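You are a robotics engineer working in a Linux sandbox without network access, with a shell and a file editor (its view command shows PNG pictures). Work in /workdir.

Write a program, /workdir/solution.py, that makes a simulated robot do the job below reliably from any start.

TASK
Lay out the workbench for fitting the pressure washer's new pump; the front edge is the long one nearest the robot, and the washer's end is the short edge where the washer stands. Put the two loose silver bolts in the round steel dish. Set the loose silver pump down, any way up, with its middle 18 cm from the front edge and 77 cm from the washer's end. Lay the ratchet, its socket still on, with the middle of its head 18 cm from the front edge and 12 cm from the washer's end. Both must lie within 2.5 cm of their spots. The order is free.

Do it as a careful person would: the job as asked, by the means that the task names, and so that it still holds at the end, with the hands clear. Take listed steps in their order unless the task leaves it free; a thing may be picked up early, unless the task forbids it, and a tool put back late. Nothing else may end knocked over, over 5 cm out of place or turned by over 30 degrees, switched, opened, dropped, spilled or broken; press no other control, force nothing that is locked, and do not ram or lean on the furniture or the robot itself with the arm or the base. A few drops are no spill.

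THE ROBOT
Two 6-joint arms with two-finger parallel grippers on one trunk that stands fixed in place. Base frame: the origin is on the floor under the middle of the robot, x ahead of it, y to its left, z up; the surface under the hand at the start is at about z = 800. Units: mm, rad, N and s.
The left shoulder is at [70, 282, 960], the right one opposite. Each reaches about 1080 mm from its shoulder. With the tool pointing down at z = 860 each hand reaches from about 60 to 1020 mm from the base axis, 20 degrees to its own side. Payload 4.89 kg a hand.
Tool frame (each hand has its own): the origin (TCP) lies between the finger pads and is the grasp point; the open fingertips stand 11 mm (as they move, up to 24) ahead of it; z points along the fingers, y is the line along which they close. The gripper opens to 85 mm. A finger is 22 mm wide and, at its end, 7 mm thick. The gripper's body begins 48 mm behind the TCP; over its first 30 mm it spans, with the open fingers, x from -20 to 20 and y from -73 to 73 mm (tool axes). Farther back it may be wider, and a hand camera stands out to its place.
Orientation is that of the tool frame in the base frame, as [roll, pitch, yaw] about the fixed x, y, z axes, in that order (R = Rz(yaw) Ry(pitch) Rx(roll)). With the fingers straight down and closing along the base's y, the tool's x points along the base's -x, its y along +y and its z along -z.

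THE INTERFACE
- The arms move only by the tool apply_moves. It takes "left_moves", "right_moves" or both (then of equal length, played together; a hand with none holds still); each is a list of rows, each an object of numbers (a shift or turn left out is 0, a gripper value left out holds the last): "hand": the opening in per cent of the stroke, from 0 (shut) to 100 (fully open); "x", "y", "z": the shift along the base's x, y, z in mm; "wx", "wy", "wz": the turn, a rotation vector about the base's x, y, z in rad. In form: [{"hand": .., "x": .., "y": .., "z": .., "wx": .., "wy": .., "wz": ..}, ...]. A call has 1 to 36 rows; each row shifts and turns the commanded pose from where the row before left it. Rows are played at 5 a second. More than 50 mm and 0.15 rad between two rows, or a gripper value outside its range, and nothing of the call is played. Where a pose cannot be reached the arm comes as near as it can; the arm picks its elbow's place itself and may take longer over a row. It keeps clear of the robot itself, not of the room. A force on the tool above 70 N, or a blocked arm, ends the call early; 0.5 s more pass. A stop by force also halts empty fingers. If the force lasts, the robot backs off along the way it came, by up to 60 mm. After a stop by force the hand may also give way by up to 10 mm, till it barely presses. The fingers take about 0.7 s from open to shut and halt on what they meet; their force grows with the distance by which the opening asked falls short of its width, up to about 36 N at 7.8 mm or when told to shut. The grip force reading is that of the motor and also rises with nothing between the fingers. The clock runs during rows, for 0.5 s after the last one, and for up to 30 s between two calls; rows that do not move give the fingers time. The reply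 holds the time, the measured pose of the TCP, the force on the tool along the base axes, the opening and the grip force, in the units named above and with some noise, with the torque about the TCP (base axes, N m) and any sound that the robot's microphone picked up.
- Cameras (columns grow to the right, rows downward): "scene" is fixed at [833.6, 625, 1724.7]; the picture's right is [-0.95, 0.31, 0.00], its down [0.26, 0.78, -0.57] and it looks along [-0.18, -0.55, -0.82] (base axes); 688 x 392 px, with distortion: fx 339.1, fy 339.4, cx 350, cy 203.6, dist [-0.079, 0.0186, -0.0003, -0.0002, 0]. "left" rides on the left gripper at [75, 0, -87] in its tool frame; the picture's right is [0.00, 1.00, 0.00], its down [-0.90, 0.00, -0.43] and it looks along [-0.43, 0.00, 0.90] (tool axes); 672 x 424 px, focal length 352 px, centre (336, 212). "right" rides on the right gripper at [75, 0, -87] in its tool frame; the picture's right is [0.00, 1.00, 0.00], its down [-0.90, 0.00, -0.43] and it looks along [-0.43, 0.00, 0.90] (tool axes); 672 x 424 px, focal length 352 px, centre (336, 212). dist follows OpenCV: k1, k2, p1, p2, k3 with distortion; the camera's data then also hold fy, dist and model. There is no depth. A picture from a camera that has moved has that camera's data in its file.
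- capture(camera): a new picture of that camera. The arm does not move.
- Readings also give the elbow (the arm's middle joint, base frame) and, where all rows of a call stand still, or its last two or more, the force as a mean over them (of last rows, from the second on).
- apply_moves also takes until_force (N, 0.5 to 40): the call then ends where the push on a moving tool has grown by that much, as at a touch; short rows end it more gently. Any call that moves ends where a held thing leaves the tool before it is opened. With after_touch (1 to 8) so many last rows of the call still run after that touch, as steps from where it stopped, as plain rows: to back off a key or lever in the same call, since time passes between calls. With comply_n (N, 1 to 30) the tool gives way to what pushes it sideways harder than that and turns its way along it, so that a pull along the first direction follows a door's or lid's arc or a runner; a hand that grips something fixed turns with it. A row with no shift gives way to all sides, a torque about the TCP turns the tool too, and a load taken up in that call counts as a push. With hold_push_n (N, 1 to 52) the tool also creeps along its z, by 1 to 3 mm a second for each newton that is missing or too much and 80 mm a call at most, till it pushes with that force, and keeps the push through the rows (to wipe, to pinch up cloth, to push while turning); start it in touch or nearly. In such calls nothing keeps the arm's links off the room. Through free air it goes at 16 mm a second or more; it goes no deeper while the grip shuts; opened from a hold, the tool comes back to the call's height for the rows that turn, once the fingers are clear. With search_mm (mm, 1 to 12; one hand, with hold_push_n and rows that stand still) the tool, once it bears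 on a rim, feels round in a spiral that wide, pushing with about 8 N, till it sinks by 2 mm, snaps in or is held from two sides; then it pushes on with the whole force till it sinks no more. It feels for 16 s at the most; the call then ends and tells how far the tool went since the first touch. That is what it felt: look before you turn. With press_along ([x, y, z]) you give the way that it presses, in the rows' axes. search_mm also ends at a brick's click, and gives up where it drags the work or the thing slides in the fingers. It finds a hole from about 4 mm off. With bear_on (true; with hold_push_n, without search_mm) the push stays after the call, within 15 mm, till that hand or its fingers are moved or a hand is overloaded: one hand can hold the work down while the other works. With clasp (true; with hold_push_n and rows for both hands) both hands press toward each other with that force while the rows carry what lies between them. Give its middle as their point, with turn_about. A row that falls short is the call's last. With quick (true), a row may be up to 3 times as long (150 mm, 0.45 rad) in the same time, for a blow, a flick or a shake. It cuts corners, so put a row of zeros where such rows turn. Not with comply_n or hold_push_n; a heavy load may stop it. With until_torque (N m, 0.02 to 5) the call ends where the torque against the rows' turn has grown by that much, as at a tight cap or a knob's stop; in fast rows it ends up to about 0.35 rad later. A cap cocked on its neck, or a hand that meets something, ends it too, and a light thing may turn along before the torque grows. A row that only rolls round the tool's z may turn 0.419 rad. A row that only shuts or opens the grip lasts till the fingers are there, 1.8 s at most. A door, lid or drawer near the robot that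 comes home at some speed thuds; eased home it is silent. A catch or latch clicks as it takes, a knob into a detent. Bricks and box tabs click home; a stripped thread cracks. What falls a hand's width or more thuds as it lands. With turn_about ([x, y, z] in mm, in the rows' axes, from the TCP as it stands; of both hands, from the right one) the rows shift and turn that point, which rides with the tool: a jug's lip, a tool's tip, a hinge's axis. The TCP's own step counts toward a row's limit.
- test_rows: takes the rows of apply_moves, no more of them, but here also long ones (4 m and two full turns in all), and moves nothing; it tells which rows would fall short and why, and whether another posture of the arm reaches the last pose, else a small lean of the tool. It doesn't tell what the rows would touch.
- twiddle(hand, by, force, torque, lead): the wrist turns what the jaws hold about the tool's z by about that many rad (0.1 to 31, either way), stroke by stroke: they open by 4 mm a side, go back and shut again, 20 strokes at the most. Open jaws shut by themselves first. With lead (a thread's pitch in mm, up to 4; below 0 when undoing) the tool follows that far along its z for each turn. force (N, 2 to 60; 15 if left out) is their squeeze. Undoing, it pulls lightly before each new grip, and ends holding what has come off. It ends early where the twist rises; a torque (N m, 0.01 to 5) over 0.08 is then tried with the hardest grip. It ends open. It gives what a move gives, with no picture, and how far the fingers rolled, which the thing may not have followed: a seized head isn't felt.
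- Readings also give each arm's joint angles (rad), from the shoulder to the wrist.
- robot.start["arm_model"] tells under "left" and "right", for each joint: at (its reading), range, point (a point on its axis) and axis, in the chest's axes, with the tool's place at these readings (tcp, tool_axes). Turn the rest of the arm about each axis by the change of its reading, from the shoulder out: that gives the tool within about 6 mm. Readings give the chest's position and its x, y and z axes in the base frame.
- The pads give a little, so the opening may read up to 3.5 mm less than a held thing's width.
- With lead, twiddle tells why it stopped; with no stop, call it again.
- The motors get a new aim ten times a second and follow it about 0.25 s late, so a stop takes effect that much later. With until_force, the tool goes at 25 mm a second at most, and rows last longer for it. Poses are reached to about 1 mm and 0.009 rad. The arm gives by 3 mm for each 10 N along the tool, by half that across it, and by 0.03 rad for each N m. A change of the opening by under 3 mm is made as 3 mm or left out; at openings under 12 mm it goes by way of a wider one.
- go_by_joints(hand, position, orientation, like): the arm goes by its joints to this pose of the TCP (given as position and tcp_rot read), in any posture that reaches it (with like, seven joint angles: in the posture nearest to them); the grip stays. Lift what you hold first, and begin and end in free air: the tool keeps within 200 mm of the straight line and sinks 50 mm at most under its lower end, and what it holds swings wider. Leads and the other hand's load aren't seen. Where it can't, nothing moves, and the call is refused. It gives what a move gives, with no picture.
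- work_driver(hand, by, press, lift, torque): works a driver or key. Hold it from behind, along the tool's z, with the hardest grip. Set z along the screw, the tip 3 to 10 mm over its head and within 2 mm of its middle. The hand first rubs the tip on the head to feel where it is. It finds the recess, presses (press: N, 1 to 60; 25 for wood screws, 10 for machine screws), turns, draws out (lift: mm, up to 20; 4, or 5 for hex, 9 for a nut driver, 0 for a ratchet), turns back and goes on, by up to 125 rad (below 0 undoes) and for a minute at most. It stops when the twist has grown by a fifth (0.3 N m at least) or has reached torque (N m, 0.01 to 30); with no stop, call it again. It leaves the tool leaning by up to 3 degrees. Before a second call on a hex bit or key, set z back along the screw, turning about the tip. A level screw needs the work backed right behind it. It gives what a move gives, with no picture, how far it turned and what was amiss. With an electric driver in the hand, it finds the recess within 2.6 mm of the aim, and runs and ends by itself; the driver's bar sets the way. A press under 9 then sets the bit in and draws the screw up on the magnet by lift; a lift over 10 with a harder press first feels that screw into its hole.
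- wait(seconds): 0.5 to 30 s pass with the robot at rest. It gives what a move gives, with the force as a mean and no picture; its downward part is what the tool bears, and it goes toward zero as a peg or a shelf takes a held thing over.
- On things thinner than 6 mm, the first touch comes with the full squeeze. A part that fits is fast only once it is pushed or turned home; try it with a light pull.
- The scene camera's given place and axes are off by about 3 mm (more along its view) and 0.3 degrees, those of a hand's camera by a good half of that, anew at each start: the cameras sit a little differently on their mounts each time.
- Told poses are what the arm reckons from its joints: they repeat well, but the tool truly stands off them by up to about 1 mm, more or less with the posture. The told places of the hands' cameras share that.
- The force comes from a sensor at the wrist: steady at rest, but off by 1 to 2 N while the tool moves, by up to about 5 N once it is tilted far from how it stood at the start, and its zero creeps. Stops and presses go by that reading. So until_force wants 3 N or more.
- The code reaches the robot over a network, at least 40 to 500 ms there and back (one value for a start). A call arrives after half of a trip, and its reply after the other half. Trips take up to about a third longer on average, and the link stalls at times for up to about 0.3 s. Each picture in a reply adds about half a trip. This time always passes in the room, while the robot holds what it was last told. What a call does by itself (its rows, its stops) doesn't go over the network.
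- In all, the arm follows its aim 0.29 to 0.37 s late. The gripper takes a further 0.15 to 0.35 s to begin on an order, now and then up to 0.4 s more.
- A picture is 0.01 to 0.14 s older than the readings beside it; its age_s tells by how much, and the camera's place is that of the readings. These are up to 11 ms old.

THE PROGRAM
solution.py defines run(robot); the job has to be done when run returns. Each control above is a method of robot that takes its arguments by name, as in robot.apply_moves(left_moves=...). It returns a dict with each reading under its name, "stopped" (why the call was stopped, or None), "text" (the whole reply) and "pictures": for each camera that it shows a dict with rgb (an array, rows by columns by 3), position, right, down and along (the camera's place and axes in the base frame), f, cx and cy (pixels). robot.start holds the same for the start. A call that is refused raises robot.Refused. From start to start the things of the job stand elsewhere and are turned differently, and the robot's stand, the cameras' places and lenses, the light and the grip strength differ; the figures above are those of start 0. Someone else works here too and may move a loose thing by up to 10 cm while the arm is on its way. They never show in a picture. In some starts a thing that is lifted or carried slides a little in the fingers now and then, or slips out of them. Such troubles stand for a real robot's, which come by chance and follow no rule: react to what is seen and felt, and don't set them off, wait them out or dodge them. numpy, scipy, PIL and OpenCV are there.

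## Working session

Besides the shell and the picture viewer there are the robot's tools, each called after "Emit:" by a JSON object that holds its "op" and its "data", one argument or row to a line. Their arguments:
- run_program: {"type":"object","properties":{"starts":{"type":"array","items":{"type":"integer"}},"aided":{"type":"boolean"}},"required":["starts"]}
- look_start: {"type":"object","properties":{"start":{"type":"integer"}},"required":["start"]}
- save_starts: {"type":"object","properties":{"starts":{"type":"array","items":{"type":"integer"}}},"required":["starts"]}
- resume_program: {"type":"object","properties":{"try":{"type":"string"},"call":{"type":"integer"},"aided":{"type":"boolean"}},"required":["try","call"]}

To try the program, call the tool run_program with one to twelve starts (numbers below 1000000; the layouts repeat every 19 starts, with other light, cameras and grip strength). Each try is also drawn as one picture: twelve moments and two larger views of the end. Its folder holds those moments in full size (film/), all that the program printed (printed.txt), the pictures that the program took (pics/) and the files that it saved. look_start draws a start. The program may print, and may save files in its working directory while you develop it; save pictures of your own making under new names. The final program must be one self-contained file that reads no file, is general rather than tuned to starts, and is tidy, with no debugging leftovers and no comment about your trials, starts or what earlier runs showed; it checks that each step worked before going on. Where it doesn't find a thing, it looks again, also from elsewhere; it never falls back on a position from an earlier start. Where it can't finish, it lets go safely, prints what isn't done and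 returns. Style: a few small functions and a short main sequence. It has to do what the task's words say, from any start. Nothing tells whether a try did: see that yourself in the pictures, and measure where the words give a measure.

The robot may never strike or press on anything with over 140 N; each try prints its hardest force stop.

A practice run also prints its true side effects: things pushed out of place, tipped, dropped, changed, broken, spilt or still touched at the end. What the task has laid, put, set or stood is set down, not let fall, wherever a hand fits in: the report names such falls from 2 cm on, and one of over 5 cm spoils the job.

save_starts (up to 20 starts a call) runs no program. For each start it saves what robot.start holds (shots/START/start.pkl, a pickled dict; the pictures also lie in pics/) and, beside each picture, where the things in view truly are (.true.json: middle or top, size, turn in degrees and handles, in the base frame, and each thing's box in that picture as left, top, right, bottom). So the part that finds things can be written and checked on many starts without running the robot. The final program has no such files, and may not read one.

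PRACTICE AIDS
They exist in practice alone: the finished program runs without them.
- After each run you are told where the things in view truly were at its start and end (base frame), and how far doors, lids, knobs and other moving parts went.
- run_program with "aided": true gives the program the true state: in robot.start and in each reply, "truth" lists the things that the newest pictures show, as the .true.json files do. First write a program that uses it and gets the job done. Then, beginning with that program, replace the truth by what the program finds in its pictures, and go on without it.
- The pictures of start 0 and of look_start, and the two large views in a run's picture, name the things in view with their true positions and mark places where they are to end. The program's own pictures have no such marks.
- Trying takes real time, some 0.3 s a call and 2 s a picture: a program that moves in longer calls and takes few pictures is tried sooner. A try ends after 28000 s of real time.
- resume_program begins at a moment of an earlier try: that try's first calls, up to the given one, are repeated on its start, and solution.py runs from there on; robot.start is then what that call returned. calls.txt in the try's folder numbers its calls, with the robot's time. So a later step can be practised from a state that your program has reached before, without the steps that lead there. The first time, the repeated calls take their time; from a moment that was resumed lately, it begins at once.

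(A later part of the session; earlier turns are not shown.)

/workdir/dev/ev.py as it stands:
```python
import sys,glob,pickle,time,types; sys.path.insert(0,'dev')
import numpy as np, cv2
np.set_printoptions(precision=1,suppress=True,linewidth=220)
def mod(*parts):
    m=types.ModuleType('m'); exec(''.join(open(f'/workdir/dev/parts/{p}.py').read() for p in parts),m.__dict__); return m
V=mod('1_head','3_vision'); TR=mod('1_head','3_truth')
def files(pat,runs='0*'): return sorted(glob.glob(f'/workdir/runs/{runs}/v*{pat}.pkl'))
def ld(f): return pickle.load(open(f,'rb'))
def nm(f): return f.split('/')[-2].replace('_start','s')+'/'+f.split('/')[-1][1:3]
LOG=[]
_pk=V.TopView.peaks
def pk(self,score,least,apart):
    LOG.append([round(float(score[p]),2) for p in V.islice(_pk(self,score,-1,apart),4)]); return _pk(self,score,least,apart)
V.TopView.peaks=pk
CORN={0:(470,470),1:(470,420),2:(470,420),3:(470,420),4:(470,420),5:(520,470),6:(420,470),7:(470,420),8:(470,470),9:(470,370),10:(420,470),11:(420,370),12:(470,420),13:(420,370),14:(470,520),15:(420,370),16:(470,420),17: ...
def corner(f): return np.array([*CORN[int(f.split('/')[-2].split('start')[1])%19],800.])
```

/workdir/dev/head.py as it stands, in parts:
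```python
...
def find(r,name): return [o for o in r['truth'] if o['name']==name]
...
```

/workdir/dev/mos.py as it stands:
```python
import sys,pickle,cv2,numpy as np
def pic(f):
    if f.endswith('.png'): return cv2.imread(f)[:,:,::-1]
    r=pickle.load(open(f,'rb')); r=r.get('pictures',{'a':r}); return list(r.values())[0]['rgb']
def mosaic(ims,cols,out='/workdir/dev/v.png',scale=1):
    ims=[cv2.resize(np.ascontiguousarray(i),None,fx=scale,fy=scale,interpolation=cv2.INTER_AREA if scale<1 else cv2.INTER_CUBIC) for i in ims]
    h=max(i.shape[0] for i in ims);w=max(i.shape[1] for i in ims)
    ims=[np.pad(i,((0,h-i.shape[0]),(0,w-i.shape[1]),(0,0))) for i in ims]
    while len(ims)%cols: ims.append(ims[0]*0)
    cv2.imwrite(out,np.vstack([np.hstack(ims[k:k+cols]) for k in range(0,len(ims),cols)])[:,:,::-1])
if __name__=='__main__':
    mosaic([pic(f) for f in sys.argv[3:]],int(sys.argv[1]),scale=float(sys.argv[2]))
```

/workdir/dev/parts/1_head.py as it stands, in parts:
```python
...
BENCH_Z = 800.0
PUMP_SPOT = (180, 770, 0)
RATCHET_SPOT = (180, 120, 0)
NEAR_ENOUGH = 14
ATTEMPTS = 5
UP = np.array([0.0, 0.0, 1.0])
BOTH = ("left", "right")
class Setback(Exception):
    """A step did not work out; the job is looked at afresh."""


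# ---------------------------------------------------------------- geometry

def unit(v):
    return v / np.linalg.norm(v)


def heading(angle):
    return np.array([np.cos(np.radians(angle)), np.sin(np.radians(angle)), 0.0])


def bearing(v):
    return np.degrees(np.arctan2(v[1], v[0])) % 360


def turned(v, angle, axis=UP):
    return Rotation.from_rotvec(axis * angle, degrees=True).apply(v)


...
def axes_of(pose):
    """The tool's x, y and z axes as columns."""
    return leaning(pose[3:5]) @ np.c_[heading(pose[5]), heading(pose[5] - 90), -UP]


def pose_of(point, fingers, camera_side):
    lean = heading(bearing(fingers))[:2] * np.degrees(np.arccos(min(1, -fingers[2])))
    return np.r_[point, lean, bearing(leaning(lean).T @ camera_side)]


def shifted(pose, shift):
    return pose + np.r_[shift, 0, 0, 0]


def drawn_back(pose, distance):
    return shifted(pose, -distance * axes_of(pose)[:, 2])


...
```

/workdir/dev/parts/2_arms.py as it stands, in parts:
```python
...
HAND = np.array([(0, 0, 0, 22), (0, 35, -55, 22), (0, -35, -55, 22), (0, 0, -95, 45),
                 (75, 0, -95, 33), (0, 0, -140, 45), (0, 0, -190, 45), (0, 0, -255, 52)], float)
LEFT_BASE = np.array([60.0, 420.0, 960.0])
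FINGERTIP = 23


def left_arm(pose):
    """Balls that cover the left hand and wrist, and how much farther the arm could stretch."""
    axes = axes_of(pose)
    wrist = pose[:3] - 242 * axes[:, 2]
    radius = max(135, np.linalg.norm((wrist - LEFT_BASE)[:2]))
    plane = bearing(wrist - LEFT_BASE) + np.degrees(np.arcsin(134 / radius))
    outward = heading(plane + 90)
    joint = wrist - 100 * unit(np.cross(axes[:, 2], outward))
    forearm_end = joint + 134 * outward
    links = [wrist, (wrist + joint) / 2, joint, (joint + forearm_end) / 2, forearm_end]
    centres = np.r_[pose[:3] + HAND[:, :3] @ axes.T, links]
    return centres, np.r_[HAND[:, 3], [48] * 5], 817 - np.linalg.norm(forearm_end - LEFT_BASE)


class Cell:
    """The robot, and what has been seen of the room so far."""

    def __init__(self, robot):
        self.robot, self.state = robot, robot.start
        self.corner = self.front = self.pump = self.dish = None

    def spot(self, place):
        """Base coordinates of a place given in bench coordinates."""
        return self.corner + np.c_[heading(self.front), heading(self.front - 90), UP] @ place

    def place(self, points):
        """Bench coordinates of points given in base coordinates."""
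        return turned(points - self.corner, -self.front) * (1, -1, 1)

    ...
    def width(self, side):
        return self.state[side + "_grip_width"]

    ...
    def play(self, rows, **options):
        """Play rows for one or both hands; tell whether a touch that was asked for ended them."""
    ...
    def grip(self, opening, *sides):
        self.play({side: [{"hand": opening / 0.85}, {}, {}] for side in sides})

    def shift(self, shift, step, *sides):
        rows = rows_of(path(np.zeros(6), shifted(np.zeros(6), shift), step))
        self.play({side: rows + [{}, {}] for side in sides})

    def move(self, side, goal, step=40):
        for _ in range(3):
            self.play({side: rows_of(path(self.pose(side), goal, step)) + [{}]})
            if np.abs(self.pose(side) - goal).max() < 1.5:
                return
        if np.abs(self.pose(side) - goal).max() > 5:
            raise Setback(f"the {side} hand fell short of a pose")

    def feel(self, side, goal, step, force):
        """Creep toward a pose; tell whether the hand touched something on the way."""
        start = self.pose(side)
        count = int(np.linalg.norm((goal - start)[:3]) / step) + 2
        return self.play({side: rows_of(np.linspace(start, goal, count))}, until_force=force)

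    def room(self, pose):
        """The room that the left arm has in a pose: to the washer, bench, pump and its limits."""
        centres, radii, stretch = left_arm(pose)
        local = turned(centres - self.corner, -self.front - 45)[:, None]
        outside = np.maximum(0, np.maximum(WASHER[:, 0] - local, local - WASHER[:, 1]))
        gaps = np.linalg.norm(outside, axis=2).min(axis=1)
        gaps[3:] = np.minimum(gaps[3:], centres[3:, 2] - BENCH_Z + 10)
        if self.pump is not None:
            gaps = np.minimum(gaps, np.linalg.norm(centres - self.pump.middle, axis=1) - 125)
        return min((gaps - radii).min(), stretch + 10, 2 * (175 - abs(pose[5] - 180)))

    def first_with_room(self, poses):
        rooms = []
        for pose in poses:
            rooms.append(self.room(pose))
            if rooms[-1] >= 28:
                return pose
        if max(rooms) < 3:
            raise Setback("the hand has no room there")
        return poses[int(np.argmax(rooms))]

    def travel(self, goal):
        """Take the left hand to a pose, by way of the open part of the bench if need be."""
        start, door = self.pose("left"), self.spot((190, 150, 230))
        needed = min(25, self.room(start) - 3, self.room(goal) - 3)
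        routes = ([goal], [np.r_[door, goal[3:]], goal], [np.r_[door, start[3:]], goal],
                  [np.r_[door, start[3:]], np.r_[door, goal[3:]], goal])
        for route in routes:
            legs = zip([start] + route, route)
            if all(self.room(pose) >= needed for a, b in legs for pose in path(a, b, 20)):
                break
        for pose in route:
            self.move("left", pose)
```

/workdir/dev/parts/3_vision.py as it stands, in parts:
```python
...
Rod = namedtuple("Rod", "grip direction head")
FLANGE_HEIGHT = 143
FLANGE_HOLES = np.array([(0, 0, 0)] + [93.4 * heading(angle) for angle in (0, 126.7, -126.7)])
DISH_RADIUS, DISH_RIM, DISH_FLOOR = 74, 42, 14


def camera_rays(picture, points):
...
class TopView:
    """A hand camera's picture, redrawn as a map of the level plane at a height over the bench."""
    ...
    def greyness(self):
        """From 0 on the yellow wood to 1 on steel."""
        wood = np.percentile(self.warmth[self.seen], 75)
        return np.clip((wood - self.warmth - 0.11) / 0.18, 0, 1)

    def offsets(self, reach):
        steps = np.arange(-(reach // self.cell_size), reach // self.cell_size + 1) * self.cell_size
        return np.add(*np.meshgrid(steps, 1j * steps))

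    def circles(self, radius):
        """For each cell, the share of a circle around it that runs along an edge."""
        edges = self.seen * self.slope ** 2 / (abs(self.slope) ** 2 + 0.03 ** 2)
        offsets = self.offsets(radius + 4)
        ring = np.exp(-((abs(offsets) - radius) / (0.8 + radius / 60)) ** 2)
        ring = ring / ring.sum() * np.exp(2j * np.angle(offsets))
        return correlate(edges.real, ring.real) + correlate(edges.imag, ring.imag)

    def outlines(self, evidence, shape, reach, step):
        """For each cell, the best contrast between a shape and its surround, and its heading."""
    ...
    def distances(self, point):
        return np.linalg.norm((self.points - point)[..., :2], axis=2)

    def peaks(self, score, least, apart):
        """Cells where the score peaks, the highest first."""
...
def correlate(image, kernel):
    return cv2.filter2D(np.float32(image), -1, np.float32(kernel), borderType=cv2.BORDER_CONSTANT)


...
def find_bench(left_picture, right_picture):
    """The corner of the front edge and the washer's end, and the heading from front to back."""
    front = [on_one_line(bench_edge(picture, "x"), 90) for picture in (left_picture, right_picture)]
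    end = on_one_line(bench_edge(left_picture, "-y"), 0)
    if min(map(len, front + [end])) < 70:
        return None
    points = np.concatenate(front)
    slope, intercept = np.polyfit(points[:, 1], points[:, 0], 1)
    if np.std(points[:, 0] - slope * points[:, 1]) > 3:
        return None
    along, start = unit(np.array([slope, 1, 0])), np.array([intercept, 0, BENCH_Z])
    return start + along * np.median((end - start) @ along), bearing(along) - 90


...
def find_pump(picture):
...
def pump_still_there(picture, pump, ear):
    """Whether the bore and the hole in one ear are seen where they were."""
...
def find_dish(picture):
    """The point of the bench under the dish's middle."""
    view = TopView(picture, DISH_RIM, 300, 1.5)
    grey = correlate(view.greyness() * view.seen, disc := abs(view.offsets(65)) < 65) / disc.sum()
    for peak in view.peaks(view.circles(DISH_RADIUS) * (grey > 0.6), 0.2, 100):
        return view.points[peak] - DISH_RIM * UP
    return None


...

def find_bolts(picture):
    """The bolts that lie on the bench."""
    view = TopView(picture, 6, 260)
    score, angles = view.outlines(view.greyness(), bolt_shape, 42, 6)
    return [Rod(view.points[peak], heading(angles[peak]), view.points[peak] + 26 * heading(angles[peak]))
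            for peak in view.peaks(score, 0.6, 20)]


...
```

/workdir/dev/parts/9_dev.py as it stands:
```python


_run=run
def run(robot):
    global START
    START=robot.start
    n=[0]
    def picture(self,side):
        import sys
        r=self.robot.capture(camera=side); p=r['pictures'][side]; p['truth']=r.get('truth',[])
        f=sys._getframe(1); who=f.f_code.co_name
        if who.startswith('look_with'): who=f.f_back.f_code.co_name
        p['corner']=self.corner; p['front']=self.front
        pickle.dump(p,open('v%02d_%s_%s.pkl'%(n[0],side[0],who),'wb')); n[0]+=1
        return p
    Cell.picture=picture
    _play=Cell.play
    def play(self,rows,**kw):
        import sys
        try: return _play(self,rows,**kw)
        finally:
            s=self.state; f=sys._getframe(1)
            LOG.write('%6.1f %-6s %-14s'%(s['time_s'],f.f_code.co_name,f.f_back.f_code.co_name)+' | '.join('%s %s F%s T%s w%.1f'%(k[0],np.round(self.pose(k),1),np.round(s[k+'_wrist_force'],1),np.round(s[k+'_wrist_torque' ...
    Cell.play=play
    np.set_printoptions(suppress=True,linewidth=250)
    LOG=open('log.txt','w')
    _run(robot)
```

View /workdir/dev/v.png

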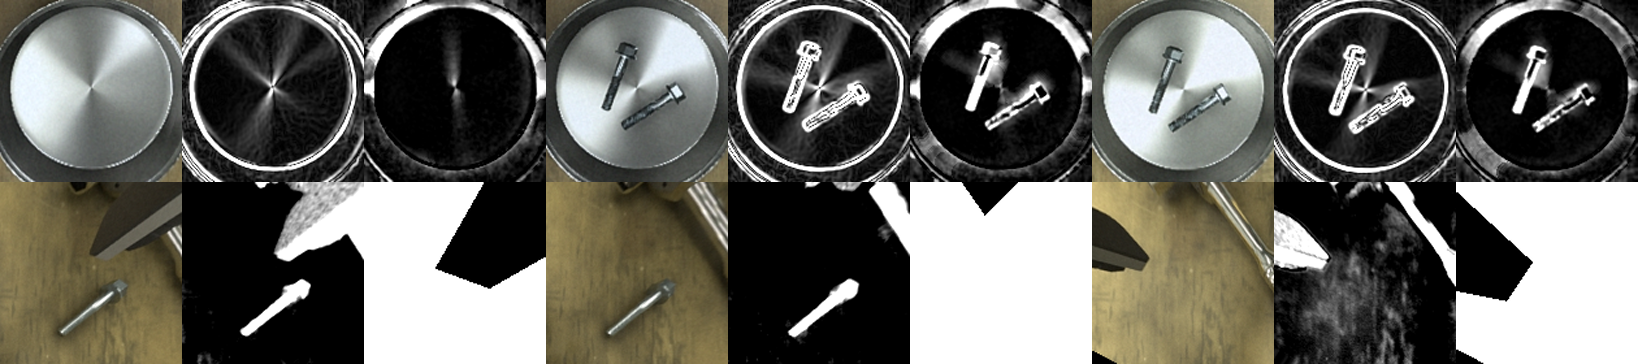

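```bash
cd /workdir/dev/parts; python3 - <<'E'
f='3_vision.py'; s=open(f).read()
s=s.replace('''        wood = np.percentile(self.warmth[self.seen], 75)
        return np.clip((wood - self.warmth - 0.11) / 0.18, 0, 1)
''','''        wood = np.percentile(self.warmth[self.seen], 88)
        return np.clip((wood - self.warmth - 0.14) / 0.18, 0, 1)
''')
a=s.index('def find_bolts'); 
s=s[:a]+'''def rod_at(view, peak, angles, to_head):
    direction = heading(angles[peak])
    return Rod(view.points[peak], direction, view.points[peak] + to_head * direction)


def find_bolts(picture):
    """The bolts on the bench: grey things of their shape with bare wood beyond both ends."""
    view = TopView(picture, 6, 260)
    grey = view.greyness()
    score, angles = view.outlines(grey, bolt_shape, 42, 6)
    bolts = [rod_at(view, peak, angles, 26) for peak in view.peaks(score, 0.55, 20)]
    return [bolt for bolt in bolts if all(
        (grey * view.seen)[view.distances(bolt.grip + end * bolt.direction) < 4].sum() < 22
        for end in (-37, 43))]


def count_bolts(picture, dish):
    """How many bolts lie in the dish, by the rough patches that they make on its smooth floor."""
    view = TopView(picture, DISH_FLOOR, 150)
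    rough = (abs(view.slope) > 0.09) & (view.distances(dish) < 51)
    rough = cv2.morphologyEx(np.uint8(rough), cv2.MORPH_CLOSE, np.ones((4, 4), np.uint8))
    return round(cv2.morphologyEx(rough, cv2.MORPH_OPEN, np.ones((5, 5), np.uint8)).sum() / BOLT_AREA)


def find_ratchets(picture):
    view = TopView(picture, 14, 280, 1.5)
    grey = view.greyness()
    score, angles = max((view.outlines(grey, partial(ratchet_shape, socket_side=side), 124, 3)
                         for side in (1, 0, -1)), key=lambda found: found[0].max())
    return [rod_at(view, peak, angles, -64) for peak in view.peaks(score, 0.47, 800)]


'''
s=s.replace("DISH_RADIUS, DISH_RIM, DISH_FLOOR = 74, 42, 14\n","DISH_RADIUS, DISH_RIM, DISH_FLOOR = 74, 42, 14\nBOLT_AREA = 720\n")
s=s.replace("if min(map(len, front + [end])) < 70:","if min(map(len, front)) < 120 or len(end) < 45:")
s=s.replace('''    grey = correlate(view.greyness() * view.seen, disc := abs(view.offsets(65)) < 65) / disc.sum()
    for peak in view.peaks(view.circles(DISH_RADIUS) * (grey > 0.6), 0.2, 100):
''','''    disc = abs(view.offsets(65)) < 65
    grey = correlate(view.greyness() * view.seen, disc / disc.sum())
    for peak in view.peaks(view.circles(DISH_RADIUS) * (grey > 0.6), 0.3, 100):
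''')
open(f,'w').write(s)

f='2_arms.py'; s=open(f).read()
a=s.index('def left_arm'); b=s.index('class Cell')
s=s[:a]+'''def left_arm(pose):
    """Balls that cover the left hand and wrist, and a margin to the arm's reach and roll."""
    axes = axes_of(pose)
    wrist = pose[:3] - 242 * axes[:, 2]
    radius = max(135, np.linalg.norm((wrist - LEFT_BASE)[:2]))
    outward = heading(bearing(wrist - LEFT_BASE) + np.degrees(np.arcsin(134 / radius)) + 90)
    link = unit(np.cross(outward, axes[:, 2]))
    joint = wrist + 100 * link
    forearm_end = joint + 134 * outward
    links = [wrist, (wrist + joint) / 2, joint, (joint + forearm_end) / 2, forearm_end]
    roll = np.degrees(np.arccos(np.clip(link @ axes[:, 0], -1, 1)))
    margin = min(2 * (812 - np.linalg.norm(forearm_end - LEFT_BASE)), 4 * (172 - roll))
    return np.r_[pose[:3] + HAND[:, :3] @ axes.T, links], np.r_[HAND[:, 3], [48] * 5], margin


'''+s[b:]
s=s.replace('''        self.corner = self.front = self.pump = self.dish = None
''','''        self.corner = self.front = self.pump = self.dish = None
        self.last_seen = {}
        self.openings = dict.fromkeys(BOTH, WIDE_OPEN)
''')
s=s.replace("FINGERTIP = 23\n","FINGERTIP = 23\nWIDE_OPEN = 85\n")
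s=s.replace('''        self.play({side: [{"hand": opening / 0.85}, {}, {}] for side in sides})
''','''        self.openings.update(dict.fromkeys(sides, opening))
        self.play({side: [{"hand": 100 * opening / WIDE_OPEN}, {}, {}] for side in sides})
''')
s=s.replace("centres, radii, stretch = left_arm(pose)","centres, radii, margin = left_arm(pose)")
s=s.replace("return min((gaps - radii).min(), stretch + 10, 2 * (175 - abs(pose[5] - 180)))","return min((gaps - radii).min(), margin)")
a=s.index('    def first_with_room'); b=s.index('    def travel')
s=s[:a]+'''    def best_pose(self, choices):
        """Of (cost, pose) pairs for the left hand, the cheapest, with lack of room as a cost."""
        rated = [(cost + 1.5 * max(0, 28 - room), pose) for cost, pose in choices
                 if (room := self.room(pose)) > 3]
        if not rated:
            raise Setback("the hand has no room there")
        return min(rated, key=lambda choice: choice[0])[1]

'''+s[b:]
open(f,'w').write(s)
f='1_head.py'; s=open(f).read()
s=s.replace("NEAR_ENOUGH = 14\nATTEMPTS = 5","NEAR_ENOUGH = 13\nATTEMPTS = 7")
s=s.replace('''    """A step did not work out; the job is looked at afresh."""
''','''    """A step did not work out; the job is looked at afresh."""


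class NotFound(Setback):
    """A thing was not seen from any of the viewpoints."""
''')
open(f,'w').write(s)
E
cat > 4_jobs.py <<'E'
# ---------------------------------------------------------------- looking

CAMERA = np.array([75.0, 0.0, -87.0])
SIGHT = unit(np.array([-0.3, 0.0, 0.95]))    # a line of sight that passes well clear of the fingers
SEARCH_GRID = [(450, 140), (280, 130), (330, 270), (550, 150), (170, 300), (110, 120), (430, 50),
               (200, 480)]


def view_of(target, distance, attitude):
    axes = axes_of(np.r_[target, attitude])
    return np.r_[target - axes @ (CAMERA + distance * SIGHT), attitude]


def look_with_left(cell, target):
    """A picture of a point on the bench, from as straight above as there is room for."""
    cell.travel(cell.best_pose(
        (0.5 * lean + (300 - distance) / 10, view_of(target, distance, np.r_[lean * heading(side)[:2], side]))
        for lean, side, distance in product(range(20, 65, 5), (25, 35, 45), (300, 270, 240))))
    return cell.picture("left")


def look_with_right(cell, target, distance, aslant=0):
    cell.move("right", view_of(target, distance, (-17, aslant, 180)))
    return cell.picture("right")


def stand_by(cell, side):
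    if side == "left":
        cell.travel(np.r_[cell.spot((190, 150, 260)), 0, 0, 120])
    else:
        cell.move("right", np.r_[cell.spot((130, 780, 340)), -17, 0, 180])


def survey_bench(cell):
    for ahead, aside in ((0, 0), (-50, 50), (20, -50)):
        cell.move("left", np.array([610 + ahead, 330 + aside, 1125, -22, 0, 180]))
        cell.move("right", np.array([610 + ahead, -220 + aside, 1125, -22, 0, 180]))
        found = find_bench(cell.picture("left"), cell.picture("right"))
        if found is not None:
            cell.corner, cell.front = found
            return True
    raise NotFound("the bench's corner was not found")


def locate_pump(cell):
    targets = [cell.spot((*place, FLANGE_HEIGHT)) for place in ((150, 600), (170, 750), (150, 470), (260, 650))]
    for target in targets if cell.pump is None else [cell.pump.top] + targets:
        pump = find_pump(look_with_right(cell, target, 290))
        if pump is not None:
            cell.pump = pump
            return
    raise NotFound("the pump was not found")


def locate_dish(cell, distance, aslant):
    """Find the dish with the right camera; returns the picture."""
    targets = [cell.spot((*place, 0)) for place in ((120, 390), (120, 290), (160, 500))]
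    for target in targets if cell.dish is None else [cell.dish] + targets:
        picture = look_with_right(cell, target, distance, aslant)
        dish = find_dish(picture)
        if dish is not None:
            cell.dish = dish
            return picture
    raise NotFound("the dish was not found")


def search(cell, name, find):
    """Look over the bench with the left camera, first where the thing was last known to be."""
    targets = [cell.last_seen[name]] if name in cell.last_seen else []
    for target in targets + [cell.spot((*place, 0)) for place in SEARCH_GRID]:
        for thing in find(look_with_left(cell, target)):
            cell.last_seen[name] = thing.grip
            return thing
    raise NotFound(f"no loose {name} was found")


# ---------------------------------------------------------------- taking and setting down

def grips_on(thing):
    """Poses that take a lying rod across its length; level and upright ones cost least."""
    for lean, toward, way in product(range(0, 50, 5), range(0, 360, 10), (1, -1)):
        fingers = heading(toward) * np.sin(np.radians(lean)) - UP * np.cos(np.radians(lean))
        closing = unit(np.cross(fingers, way * thing.direction))
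        pose = pose_of(thing.grip - FINGERTIP * fingers, fingers, np.cross(closing, fingers))
        yield 0.3 * lean + 60 * abs(closing[2]) + ((pose[5] - 180) / 60) ** 2, pose


def same_place(a, b):
    gap = a.grip - b.grip
    return (abs(gap @ turned(b.direction, 90)) < 7 and abs(gap @ b.direction) < 16
            and abs(a.direction @ b.direction) > 0.95)


def pick_up(cell, thing, find, thinnest, thickest):
    """Take a bolt or the ratchet in the left hand, with the fingertips just off the bench."""
    grip = cell.best_pose(grips_on(thing))
    cell.travel(drawn_back(grip, 60))
    if not any(same_place(seen, thing) for seen in find(cell.picture("left"))):
        raise Setback("it is no longer under the hand")
    cell.grip(thickest + 10, "left")
    if not cell.feel("left", drawn_back(grip, 6), 4, 6):
        cell.feel("left", drawn_back(grip, -20), 1.5, 5)
    if cell.pose("left")[2] > grip[2] + 4:
        raise Setback("a finger met something above the bench")
    cell.shift(2 * UP, 2, "left")
    cell.grip(0, "left")
    if not thinnest < cell.width("left") < thickest:
        raise Setback("the fingers missed it")
    return cell.pose("left")


def ear_grips(pump):
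    """The pump is too heavy for the friction of one hand, so each hand takes an ear of its flange."""
    ears = sorted(pump.ears, key=lambda ear: (bearing(ear) - 60) % 360)
    return {side: (ear, pose_of(pump.top + 77 * ear - 6 * pump.axis, unit(-pump.axis - 0.21 * ear), camera * ear))
            for side, ear, camera in (("left", ears[0], 1), ("right", ears[2], -1))}


def take_pump(cell):
    """Grip the pump with both hands; returns the direction from its middle to between them."""
    (left_ear, left), (right_ear, right) = ear_grips(cell.pump).values()
    cell.move("right", drawn_back(right, 80))
    cell.travel(shifted(drawn_back(left, 80), 40 * UP))
    cell.move("left", drawn_back(left, 80))
    if not pump_still_there(cell.picture("right"), cell.pump, right_ear):
        cell.shift(50 * UP, 20, *BOTH)
        raise Setback("it is no longer under the hands")
    cell.grip(70, *BOTH)
    for side, grip in (("left", left), ("right", right)):
        if cell.feel(side, grip, 5, 8):
            raise Setback("a finger met the top of the pump")
    cell.grip(0, *BOTH)
    if not all(22 < cell.width(side) < 48 for side in BOTH):
        raise Setback("the fingers missed the pump's ears")
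    return heading(bearing(left_ear + right_ear))


def load(cell):
    return -sum(cell.state[side + "_wrist_force"][2] for side in BOTH)


def set_down(cell):
    """Lower whatever the hands hold till it rests."""
    if cell.openings["right"] == 0:
        for _ in range(12):
            if load(cell) > 5:
                cell.shift(-2.5 * UP, 3, *BOTH)
    elif cell.openings["left"] == 0 and cell.width("left") > 2:
        lowest = cell.pose("left")
        lowest[2] = BENCH_Z + 10
        cell.feel("left", lowest, 2.5, 5)


def let_go(cell):
    """Set down what is held, ease the fingers open and draw the hands back, wide open."""
    sides = [side for side in BOTH if cell.openings[side] < WIDE_OPEN]
    if not sides:
        return
    set_down(cell)
    cell.grip(70 if "right" in sides else max(cell.openings["left"], cell.width("left") + 14), *sides)
    cell.shift(3 * UP, 3, *sides)
    for side in sides:
        cell.move(side, drawn_back(cell.pose(side), 75), 20)
    cell.grip(WIDE_OPEN, *sides)


# ---------------------------------------------------------------- the jobs
# Each one looks first. It returns true if all is as it should be; else it does one step.

def off_by(point, goal):
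    return np.linalg.norm((point - goal)[:2])


def lay_pump(cell):
    stand_by(cell, "left")
    locate_pump(cell)
    pump, goal = cell.pump, cell.spot(PUMP_SPOT)
    if off_by(pump.middle, goal) < NEAR_ENOUGH:
        return True
    swing = 8 * take_pump(cell)    # once lifted, it swings a little to hang under the hands
    cell.shift(18 * UP, 3, *BOTH)
    if load(cell) < 12:
        raise Setback("it did not come up")
    way = (goal - swing - pump.middle) * (1, 1, 0)
    cell.shift(way, 12, *BOTH)
    cell.pump = pump._replace(top=pump.top + way, middle=pump.middle + way)
    let_go(cell)
    return False


def carry_over_dish(cell, held, beside):
    """Bring the held bolt over the dish, wherever that stands by then; beside is its place in it."""
    over = np.r_[held[:2], held[2] + 55, held[3:5] * 15 / max(15, np.linalg.norm(held[3:5])), held[5]]
    cell.shift(18 * UP, 10, "left")
    locate_dish(cell, 440, 35)
    over[:2] += (cell.dish - held[:3])[:2] * max(0, 1 - 200 / off_by(held[:3], cell.dish))
    cell.move("left", shifted(over, -37 * UP), 25)
    cell.move("left", over, 25)
    for _ in range(4):
        dish = cell.dish
        over[:2] = (dish + beside - FINGERTIP * axes_of(over)[:, 2])[:2]
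        cell.move("left", over, 25)
        locate_dish(cell, 440, 35)
        if off_by(cell.dish, dish) < 12:
            return
    raise Setback("the dish does not stay put")


def dish_bolts(cell):
    stand_by(cell, "left")
    count = count_bolts(locate_dish(cell, 350, 8), cell.dish)
    if count >= 2:
        return True
    stand_by(cell, "right")
    held = pick_up(cell, search(cell, "bolt", find_bolts), find_bolts, 3, 18)
    del cell.last_seen["bolt"]
    carry_over_dish(cell, held, (18 - 36 * count) * heading(held[5] + 90))
    if cell.width("left") < 3:
        raise Setback("the bolt has left the hand")
    let_go(cell)
    return False


def ratchet_layouts(cell, ratchet, held, goal):
    """Poses that have the held ratchet's head over its spot and its handle on the bench."""
    for turn in range(-180, 180, 5):
        tail = goal + 180 * turned(ratchet.direction, turn)
        from_front, from_end, _ = cell.place(tail)
        if from_front > 25 and 25 < from_end < 200 and (cell.dish is None or off_by(tail, cell.dish) > 120):
            tcp = goal + turned(held[:3] - ratchet.head, turn)
            lean = turned(np.r_[held[3:5], 0], turn)
            yield abs(turn) / 10, np.r_[tcp[:2], held[2] + 18, lean[:2], (held[5] + turn) % 360]


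def lay_ratchet(cell):
    stand_by(cell, "right")
    ratchet, goal = search(cell, "ratchet", find_ratchets), cell.spot(RATCHET_SPOT)
    if off_by(ratchet.head, goal) < NEAR_ENOUGH:
        return True
    held = pick_up(cell, ratchet, find_ratchets, 9, 21)
    cell.shift(18 * UP, 6, "left")
    cell.move("left", cell.best_pose(ratchet_layouts(cell, ratchet, held, goal)), 20)
    cell.last_seen["ratchet"] = cell.spot(RATCHET_SPOT + np.array([50, 0, 0]))
    let_go(cell)
    return False


# ---------------------------------------------------------------- main sequence

JOBS = {"the pump on its spot": lay_pump, "both bolts in the dish": dish_bolts,
        "the ratchet on its spot": lay_ratchet}


def attempt(cell, step):
    """Run a step; returns its result, or the trouble that cut it short."""
    try:
        return step(cell)
    except (Setback, cell.robot.Refused) as trouble:
        print(f"{step.__name__}: {trouble}")
        return trouble


def carry_out(cell, job):
    """Work at a job till it is seen to be done, letting go safely after each setback."""
    for _ in range(ATTEMPTS):
        outcome = attempt(cell, job)
        if outcome is True:
            return True
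        attempt(cell, let_go)
        if isinstance(outcome, NotFound):
            break
    return False


def clear_hands(cell):
    for side in BOTH:
        stand_by(cell, side)


def run(robot):
    cell, undone = Cell(robot), list(JOBS)
    if carry_out(cell, survey_bench):
        for _ in range(2):    # the second round checks that all still holds, and mends what doesn't
            undone = [name for name, job in JOBS.items() if not carry_out(cell, job)]
        attempt(cell, clear_hands)
    print("Not done: " + "; ".join(undone) if undone else "The workbench is laid out.")
E
cd /workdir
cat > dev/build.sh <<'E'
#!/bin/sh
cd /workdir/dev/parts; cat 1_head.py 2_arms.py 3_vision.py 4_jobs.py > /workdir/solution.py
[ "$1" = final ] || cat 9_dev.py >> /workdir/solution.py
cd /workdir; python3 -B -c "import solution"
E
chmod +x dev/build.sh; dev/build.sh; cat > dev/a.py <<'E'
from ev import *
V.BOLT_AREA=1
print([(V.count_bolts(p,V.find_dish(p)),sum(np.linalg.norm((c-TR.find_dish(p))[:2])<70 for c,_ in TR.bolts(p))) for f in files('r_locate_dish','009*') if (p:=ld(f))['along'][1]<.3])
print([(None if (d:=V.find_dish(p:=ld(f))) is None else int(np.linalg.norm(d-TR.find_dish(p))),LOG[-1][0]) for f in files('r_locate_dish','008*')])
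import collections; out=collections.defaultdict(list)
for f in sorted(files('l_search')+files('l_pick_up')):
    p=ld(f); B=[c for c,_ in TR.bolts(p)]; b=V.find_bolts(p)
    out[nm(f)[:-3]].append('%s%s'%(f.split('_')[-1][0],[int(min(np.linalg.norm(x.grip+3*x.direction-c) for c in B))if B else 99 for x in b]))
for k in out: print(k,*out[k])
E
python3 dev/a.py 2>&1 | sed 's/array//g;s/np.float64//g;s/np.int64//g'
```

```text
[(45, (0)), (718, (1)), (1363, (2)), (0, (0)), (697, (1)), (1301, (2)), (0, (0)), (764, (1)), (1395, (2)), (0, (0)), (615, (1)), (1242, (2)), (0, (0)), (646, (1)), (1290, (2)), (0, (0)), (669, (1)), (1255, (2))]
[(1, 0.56), (2, 0.36), (9, 0.56), (2, 0.47), (9, 0.58)]
008s4 s[2, 2] u[7, 2] s[2] u[3] s[] u[] s[283]
009s11 s[1, 104] u[2, 6] s[1, 103] u[5] s[377] u[] s[240]
009s14 s[2, 102, 5] u[0, 0] s[2, 103] u[2] s[353] u[]
009s15 s[2, 105, 3] u[5, 2] s[2, 105] u[6] s[413] u[] s[240]
009s5 s[1, 105] u[5, 3] s[1, 104] u[5] s[409] u[403] s[216]
009s6 s[2, 104, 1] u[3, 2] s[1, 105] u[3] s[392] u[]
009s9 s[2, 107] u[8, 4] s[3, 105] u[12] s[389] u[] s[251]
```

```bash
cd /workdir; python3 - <<'E'
f='dev/parts/3_vision.py'; s=open(f).read()
s=s.replace("BOLT_AREA = 720","BOLT_AREA = 650")
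a=s.index('def find_bolts'); b=s.index('def count_bolts')
s=s[:a]+'''def find_bolts(picture):
    """The bolts on the bench: grey things of their shape with bare wood around both ends."""
    view = TopView(picture, 6, 260)
    grey = view.greyness()
    wood = view.seen & (grey < 0.5)

    def lies_free(bolt):
        around = [bolt.grip + along * bolt.direction + across * turned(bolt.direction, 90)
                  for along, across in ((-37, 0), (43, 0), (26, 17), (26, -17))]
        return all(wood[view.distances(point) < 4].sum() > 25 for point in around)

    score, angles = view.outlines(grey, bolt_shape, 42, 6)
    return list(filter(lies_free, [rod_at(view, peak, angles, 26) for peak in view.peaks(score, 0.55, 20)]))


'''+s[b:]
open(f,'w').write(s)
f='dev/parts/4_jobs.py'; s=open(f).read()
s=s.replace('cell.grip(thickest + 10, "left")','cell.grip(30, "left")').replace("find_bolts, 3, 18)","find_bolts, 3, 10)")
open(f,'w').write(s)
E
dev/build.sh; sed -i '/^print(\[/d' dev/a.py; python3 dev/a.py 2>&1
```

```text
008s4 s[2] u[2] s[2] u[3] s[] u[] s[283]
009s11 s[1, 104] u[6] s[1] u[5] s[] u[] s[]
009s14 s[2, 102] u[0] s[2, 103] u[2] s[353] u[]
009s15 s[2, 105] u[5] s[2, 105] u[6] s[413] u[] s[240]
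009s5 s[1, 105] u[5] s[1, 104] u[5] s[409] u[] s[216]
009s6 s[2, 104] u[3] s[1, 105] u[3] s[392] u[]
009s9 s[2, 107] u[8] s[3] u[12] s[] u[] s[]
```

Emit:
{"op": "run_program", "data": {
  "starts": [25,33,20]
}}

```text
start 25: the program crashed; ended at 4 s after 3 calls; force stops 0; side effects: none; picture: runs/010_start25/film.png
truly, at the start (base frame, mm): pump bolt middle [795.0, 338.0, 806.0], turned -138.0 degrees; steel parts dish middle [506.0, 124.0, 821.0], turned -13.0 degrees; pump bolt middle [882.0, 367.0, 806.0], turned 30.0 degrees; new pump middle [536.0, -69.0, 869.0], turned -86.0 degrees; workbench top [832.0, -274.0, 800.0], turned -90.0 degrees; ratchet middle [940.0, 324.0, 813.0], turned -126.0 degrees; new pump drive sleeve middle [540.0, -60.0, 921.0], turned to 35.0 degrees (shut 0.0, open 360.0); new pump soap barb middle [504.0, 8.0, 855.0], slid to 0.0 (shut 0.0, open 0.0); new pump inlet nut middle [448.0, -107.0, 820.0], turned to 18.7 degrees (shut 0.0, open 360.0); right washer wheel middle [835.0, 36.0, 953.0], turned to 0.0 degrees (shut 0.0, open 360.0); hose coupler middle [893.0, 296.0, 1169.0], turned -135.0 degrees; socket middle [815.0, -270.0, 813.0], turned -115.0 degrees; socket middle [819.0, -306.0, 813.0], turned -95.0 degrees; socket middle [815.0, -342.0, 813.0], turned -75.0 degrees
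truly, at the end (base frame, mm): pump bolt middle [795.0, 338.0, 806.0], turned -138.0 degrees; steel parts dish middle [506.0, 124.0, 821.0], turned -13.0 degrees; pump bolt middle [882.0, 367.0, 806.0], turned 30.0 degrees; new pump middle [536.0, -69.0, 869.0], turned -86.0 degrees; workbench top [832.0, -274.0, 800.0], turned -90.0 degrees; ratchet middle [940.0, 324.0, 813.0], turned -126.0 degrees; new pump drive sleeve middle [540.0, -60.0, 921.0], turned to 35.0 degrees (shut 0.0, open 360.0); hose coupler middle [893.0, 296.0, 1169.0], turned -135.0 degrees; new pump inlet nut middle [448.0, -107.0, 820.0], turned to 18.7 degrees (shut 0.0, open 360.0); new pump soap barb middle [504.0, 8.0, 855.0], slid to 0.0 (shut 0.0, open 0.0); socket middle [815.0, -270.0, 813.0], turned -115.0 degrees; right washer wheel middle [835.0, 36.0, 953.0], turned to 0.0 degrees (shut 0.0, open 360.0); socket middle [819.0, -306.0, 813.0], turned -95.0 degrees; socket middle [815.0, -342.0, 813.0], turned -75.0 degrees; fuel tank middle [970.0, 178.0, 1192.0], slid to -0.0 (shut 0.0, open 0.0); socket middle [819.0, -378.0, 813.0], turned -55.0 degrees
truly, parts that move: new pump drive sleeve turns from 0 (shut) to 360 (open) degrees: 35 at the start, 35 to 35 on the way, 35 at the end; new pump soap barb slides from 0 (shut) to 0 (open) mm: 0 at the start, 0 to 0 on the way, 0 at the end; new pump inlet nut turns from 0 (shut) to 360 (open) degrees: 18.7 at the start, 18.7 to 18.7 on the way, 18.7 at the end; right washer wheel turns from 0 (shut) to 360 (open) degrees: 0 at the start, 0 to 0 on the way, 0 at the end; fuel tank slides from 0 (shut) to 0 (open) mm: -0 at the start, -0 to -0 on the way, -0 at the end
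Traceback (most recent call last):
  File "solution.py", line 756, in run
    _run(robot)
    ~~~~^^^^^^^
  File "solution.py", line 725, in run
    if carry_out(cell, survey_bench):
       ~~~~~~~~~^^^^^^^^^^^^^^^^^^^^
  File "solution.py", line 709, in carry_out
    outcome = attempt(cell, job)
  File "solution.py", line 700, in attempt
    return step(cell)
  File "solution.py", line 481, in survey_bench
    found = find_bench(cell.picture("left"), cell.picture("right"))
                       ~~~~~~~~~~~~^^^^^^^^
  File "solution.py", line 743, in picture
    pickle.dump(p,open('v%02d_%s_%s.pkl'%(n[0],side[0],who),'wb')); n[0]+=1
    ^^^^^^
NameError: name 'pickle' is not defined. Did you forget to import 'pickle'?

start 33: the program crashed; ended at 6 s after 3 calls; force stops 0; side effects: none; picture: runs/010_start33/film.png
truly, at the start (base frame, mm): pump bolt middle [845.0, 387.0, 806.0], turned -138.0 degrees; steel parts dish middle [623.0, 130.0, 821.0], turned 99.0 degrees; pump bolt middle [932.0, 417.0, 806.0], turned 30.0 degrees; new pump middle [595.0, -106.0, 869.0], turned -86.0 degrees; workbench top [882.0, -224.0, 800.0], turned -90.0 degrees; ratchet middle [990.0, 374.0, 813.0], turned -126.0 degrees; new pump drive sleeve middle [599.0, -97.0, 921.0], turned to 35.0 degrees (shut 0.0, open 360.0); new pump inlet nut middle [507.0, -144.0, 820.0], turned to 18.8 degrees (shut 0.0, open 360.0); new pump soap barb middle [563.0, -29.0, 855.0], slid to 0.0 (shut 0.0, open 0.0); socket middle [865.0, -220.0, 813.0], turned -115.0 degrees; socket middle [869.0, -256.0, 813.0], turned -95.0 degrees; socket middle [865.0, -292.0, 813.0], turned -75.0 degrees; hose coupler middle [943.0, 346.0, 1169.0], turned -135.0 degrees; socket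 middle [869.0, -328.0, 813.0], turned -55.0 degrees; extension bar middle [752.0, -450.0, 807.0], turned 2.0 degrees; spanner middle [600.0, -500.0, 804.0], turned -90.0 degrees
truly, at the end (base frame, mm): pump bolt middle [845.0, 387.0, 806.0], turned -138.0 degrees; steel parts dish middle [623.0, 130.0, 821.0], turned 99.0 degrees; pump bolt middle [932.0, 417.0, 806.0], turned 30.0 degrees; new pump middle [595.0, -106.0, 869.0], turned -86.0 degrees; workbench top [882.0, -224.0, 800.0], turned -90.0 degrees; ratchet middle [990.0, 374.0, 813.0], turned -126.0 degrees; new pump drive sleeve middle [599.0, -97.0, 921.0], turned to 35.0 degrees (shut 0.0, open 360.0); new pump inlet nut middle [507.0, -144.0, 820.0], turned to 18.8 degrees (shut 0.0, open 360.0); new pump soap barb middle [563.0, -29.0, 855.0], slid to 0.0 (shut 0.0, open 0.0); hose coupler middle [943.0, 346.0, 1169.0], turned -135.0 degrees; socket middle [865.0, -220.0, 813.0], turned -115.0 degrees; right washer wheel middle [885.0, 86.0, 953.0], turned to 0.0 degrees (shut 0.0, open 360.0); socket middle [869.0, -256.0, 813.0], turned -95.0 degrees; socket middle [865.0, -292.0, 813.0], turned -75.0 degrees; extension bar middle [752.0, -450.0, 807.0], turned 2.0 degrees; socket middle [869.0, -328.0, 813.0], turned -55.0 degrees
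truly, parts that move: new pump drive sleeve turns from 0 (shut) to 360 (open) degrees: 35 at the start, 35 to 35 on the way, 35 at the end; new pump inlet nut turns from 0 (shut) to 360 (open) degrees: 18.8 at the start, 18.8 to 18.8 on the way, 18.8 at the end; new pump soap barb slides from 0 (shut) to 0 (open) mm: 0 at the start, 0 to 0 on the way, 0 at the end; right washer wheel turns from 0 (shut) to 360 (open) degrees: 0 at the start, 0 to 0 on the way, 0 at the end
Traceback (most recent call last):
  File "solution.py", line 756, in run
    _run(robot)
    ~~~~^^^^^^^
  File "solution.py", line 725, in run
    if carry_out(cell, survey_bench):
       ~~~~~~~~~^^^^^^^^^^^^^^^^^^^^
  File "solution.py", line 709, in carry_out
    outcome = attempt(cell, job)
  File "solution.py", line 700, in attempt
    return step(cell)
  File "solution.py", line 481, in survey_bench
    found = find_bench(cell.picture("left"), cell.picture("right"))
                       ~~~~~~~~~~~~^^^^^^^^
  File "solution.py", line 743, in picture
    pickle.dump(p,open('v%02d_%s_%s.pkl'%(n[0],side[0],who),'wb')); n[0]+=1
    ^^^^^^
NameError: name 'pickle' is not defined. Did you forget to import 'pickle'?

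start 20: the program crashed; ended at 5 s after 3 calls; force stops 0; side effects: none; picture: runs/010_start20/film.png
truly, at the start (base frame, mm): pump bolt middle [845.0, 287.0, 806.0], turned -138.0 degrees; steel parts dish middle [590.0, 46.0, 821.0], turned -12.0 degrees; pump bolt middle [932.0, 317.0, 806.0], turned 30.0 degrees; new pump middle [559.0, -144.0, 868.0], turned -83.0 degrees; workbench top [882.0, -324.0, 800.0], turned -90.0 degrees; ratchet middle [990.0, 274.0, 813.0], turned -126.0 degrees; new pump drive sleeve middle [568.0, -131.0, 919.0], turned to 35.0 degrees (shut 0.0, open 360.0); new pump inlet nut middle [467.0, -187.0, 832.0], turned to 16.9 degrees (shut 0.0, open 360.0); new pump soap barb middle [524.0, -68.0, 852.0], slid to 0.0 (shut 0.0, open 0.0); hose coupler middle [943.0, 246.0, 1169.0], turned -135.0 degrees; right washer wheel middle [885.0, -14.0, 953.0], turned to 0.0 degrees (shut 0.0, open 360.0); socket middle [865.0, -320.0, 813.0], turned -115.0 degrees
truly, at the end (base frame, mm): pump bolt middle [845.0, 287.0, 806.0], turned -138.0 degrees; steel parts dish middle [590.0, 46.0, 821.0], turned -12.0 degrees; pump bolt middle [932.0, 317.0, 806.0], turned 30.0 degrees; new pump middle [559.0, -144.0, 868.0], turned -83.0 degrees; ratchet middle [990.0, 274.0, 813.0], turned -126.0 degrees; new pump drive sleeve middle [568.0, -131.0, 919.0], turned to 35.0 degrees (shut 0.0, open 360.0); new pump inlet nut middle [467.0, -187.0, 832.0], turned to 16.9 degrees (shut 0.0, open 360.0); hose coupler middle [943.0, 246.0, 1169.0], turned -135.0 degrees; right washer wheel middle [885.0, -14.0, 953.0], turned to 0.0 degrees (shut 0.0, open 360.0); socket middle [865.0, -320.0, 813.0], turned -115.0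 degrees; socket middle [869.0, -356.0, 813.0], turned -95.0 degrees; socket middle [865.0, -392.0, 813.0], turned -75.0 degrees
truly, parts that move: new pump drive sleeve turns from 0 (shut) to 360 (open) degrees: 35 at the start, 35 to 35 on the way, 35 at the end; new pump inlet nut turns from 0 (shut) to 360 (open) degrees: 16.9 at the start, 16.9 to 16.9 on the way, 16.9 at the end; new pump soap barb slides from 0 (shut) to 0 (open) mm: 0 at the start, 0 to 0 on the way, 0 at the end; right washer wheel turns from 0 (shut) to 360 (open) degrees: 0 at the start, 0 to 0 on the way, 0 at the end
Traceback (most recent call last):
  File "solution.py", line 756, in run
    _run(robot)
    ~~~~^^^^^^^
  File "solution.py", line 725, in run
    if carry_out(cell, survey_bench):
       ~~~~~~~~~^^^^^^^^^^^^^^^^^^^^
  File "solution.py", line 709, in carry_out
    outcome = attempt(cell, job)
  File "solution.py", line 700, in attempt
    return step(cell)
  File "solution.py", line 481, in survey_bench
    found = find_bench(cell.picture("left"), cell.picture("right"))
                       ~~~~~~~~~~~~^^^^^^^^
  File "solution.py", line 743, in picture
    pickle.dump(p,open('v%02d_%s_%s.pkl'%(n[0],side[0],who),'wb')); n[0]+=1
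    ^^^^^^
NameError: name 'pickle' is not defined. Did you forget to import 'pickle'?
```

```bash
cd /workdir; sed -i 's/^_run=run/import pickle\n_run=run/' dev/parts/9_dev.py; python3 - <<'E'
f='dev/parts/3_vision.py'; s=open(f).read()
a=s.index('def find_bolts'); b=s.index('def count_bolts')
s=s[:a]+'''def find_bolts(picture):
    """The bolts on the bench: grey things of their shape with bare wood around both ends."""
    view = TopView(picture, 6, 260)
    grey = view.greyness()
    wood = view.seen & (grey < 0.5)

    def lies_free(bolt):
        around = [bolt.head + 19 * turned(bolt.direction, angle) for angle in range(-135, 136, 15)]
        around.append(bolt.grip - 37 * bolt.direction)
        return all(wood[view.distances(point) < 3].sum() > 12 for point in around)

    score, angles = view.outlines(grey, bolt_shape, 42, 6)
    return list(filter(lies_free, [rod_at(view, peak, angles, 26) for peak in view.peaks(score, 0.55, 20)]))


'''+s[b:]
open(f,'w').write(s)
E
dev/build.sh; python3 dev/a.py 2>&1
```

```text
008s4 s[2] u[2] s[2] u[3] s[] u[] s[283]
009s11 s[1] u[6] s[1] u[5] s[] u[] s[]
009s14 s[2, 102] u[0] s[2, 103] u[2] s[353] u[]
009s15 s[2, 105] u[5] s[2, 105] u[6] s[413] u[] s[240]
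009s5 s[1, 105] u[5] s[1, 104] u[5] s[409] u[] s[216]
009s6 s[2, 104] u[3] s[1, 105] u[3] s[392] u[]
009s9 s[2] u[8] s[3] u[12] s[] u[] s[]
```

Emit:
{"op": "run_program", "data": {
  "starts": [44]
}}

```text
start 44: the program ran to its end; ended at 336 s after 121 calls; force stops 0; side effects: none; picture: runs/011_start44/film.png
truly, at the start (base frame, mm): pump bolt middle [795.0, 338.0, 806.0], turned -138.0 degrees; steel parts dish middle [506.0, 124.0, 821.0], turned -13.0 degrees; pump bolt middle [882.0, 367.0, 806.0], turned 30.0 degrees; new pump middle [536.0, -69.0, 869.0], turned -86.0 degrees; workbench top [832.0, -274.0, 800.0], turned -90.0 degrees; ratchet middle [940.0, 324.0, 813.0], turned -126.0 degrees; new pump drive sleeve middle [540.0, -60.0, 921.0], turned to 35.0 degrees (shut 0.0, open 360.0); new pump inlet nut middle [448.0, -107.0, 820.0], turned to 18.7 degrees (shut 0.0, open 360.0); hose coupler middle [893.0, 296.0, 1169.0], turned -135.0 degrees; right washer wheel middle [835.0, 36.0, 953.0], turned to 0.0 degrees (shut 0.0, open 360.0); socket middle [815.0, -270.0, 813.0], turned -115.0 degrees; pressure hose middle [954.0, 296.0, 1360.0]; fuel tank middle [970.0, 178.0, 1192.0], slid to -0.0 (shut 0.0, open 0.0); socket middle [819.0, -306.0, 813.0], turned -95.0 degrees; socket middle [878.0, 269.0, 817.0], turned -126.0 degrees
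truly, at the end (base frame, mm): pump bolt middle [524.0, 126.0, 820.0], turned -136.0 degrees; steel parts dish middle [506.0, 124.0, 821.0], turned -13.0 degrees; pump bolt middle [499.0, 104.0, 820.0], turned 33.0 degrees; new pump middle [599.0, -296.0, 868.0], turned -87.0 degrees; workbench top [832.0, -274.0, 800.0], turned -90.0 degrees; ratchet middle [656.0, 389.0, 813.0], turned -154.0 degrees; new pump drive sleeve middle [609.0, -284.0, 919.0], turned to 35.0 degrees (shut 0.0, open 360.0); ratchet reverse lever middle [608.0, 350.0, 817.0], turned to -25.0 degrees (shut -25.0, open 25.0); socket middle [576.0, 369.0, 817.0], turned -154.0 degrees; hose coupler middle [893.0, 296.0, 1169.0], turned -135.0 degrees; new pump inlet nut middle [504.0, -334.0, 832.0], turned to 31.8 degrees (shut 0.0, open 360.0); right washer wheel middle [835.0, 36.0, 953.0], turned to 0.0 degrees (shut 0.0, open 360.0); extension bar middle [702.0, -500.0, 807.0], turned 2.0 degrees; fuel tank middle [970.0, 178.0, 1192.0], slid to -0.0 (shut 0.0, open 0.0); spanner middle [550.0, -550.0, 804.0], turned -90.0 degrees; old pump inlet nut middle [966.0, 203.0, 876.0], turned to -0.0 degrees (shut 0.0, open 360.0)
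truly, parts that move: new pump drive sleeve turns from 0 (shut) to 360 (open) degrees: 35 at the start, 35 to 35 on the way, 35 at the end; new pump inlet nut turns from 0 (shut) to 360 (open) degrees: 18.7 at the start, 18.7 to 31.8 on the way, 31.8 at the end; right washer wheel turns from 0 (shut) to 360 (open) degrees: 0 at the start, 0 to 0 on the way, 0 at the end; fuel tank slides from 0 (shut) to 0 (open) mm: -0 at the start, -0 to -0 on the way, -0 at the end; new pump soap barb slides from 0 (shut) to 0 (open) mm: 0 at the start, 0 to 0 on the way, 0 at the end; old pump inlet nut turns from 0 (shut) to 360 (open) degrees: -0 at the start, -0 to -0 on the way, -0 at the end; left washer wheel turns from 0 (shut) to 360 (open) degrees: 0 at the start, 0 to 0 on the way, 0 at the end; choke lever turns from -25 (shut) to 25 (open) degrees: 25 at the start, 25 to 25 on the way, 25 at the end
The workbench is laid out.
```

```bash
cd /workdir; ls runs/011_start44 runs/011_start44/film | grep -v pkl | tr '\n' ' '; cat > dev/b.py <<'E'
from ev import *
from mos import mosaic; from feat import rect
ims=[]
def g(a): return cv2.cvtColor(np.uint8(np.clip(a,0,1)*255),cv2.COLOR_GRAY2RGB)
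for f in (files('l_search','009_start5')[0],files('l_search','009_start5')[-1],files('l_search','011*')[0]):
    p=ld(f); v=V.TopView(p,6,260); a=g(v.greyness()*v.seen+.3*~v.seen)
    for b in V.find_bolts(p):
        q=lambda x:tuple(int(k) for k in (x-v.points[0,0])[:2])
        cv2.line(a,q(b.grip-24*b.direction),q(b.head),(255,0,0),1); cv2.circle(a,q(b.head),19,(0,160,255),1)
    print(LOG[-1]); ims.append(a[90:430,90:430])
mosaic(ims,3,scale=1.3)
E
python3 dev/b.py
```

```text
runs/011_start44: calls.txt film film.png log.txt pics printed.txt solution.py  runs/011_start44/film: 00_0s.png 01_19s.png 02_45s.png 03_61s.png 04_81s.png 05_109s.png 06_132s.png 07_162s.png 08_196s.png 09_242s.png 10_295s.png 11_336s.png [0.81, 0.78, 0.7, 0.69]
[0.76, 0.73, 0.66, 0.66]
[0.79, 0.77, 0.75, 0.7]
```

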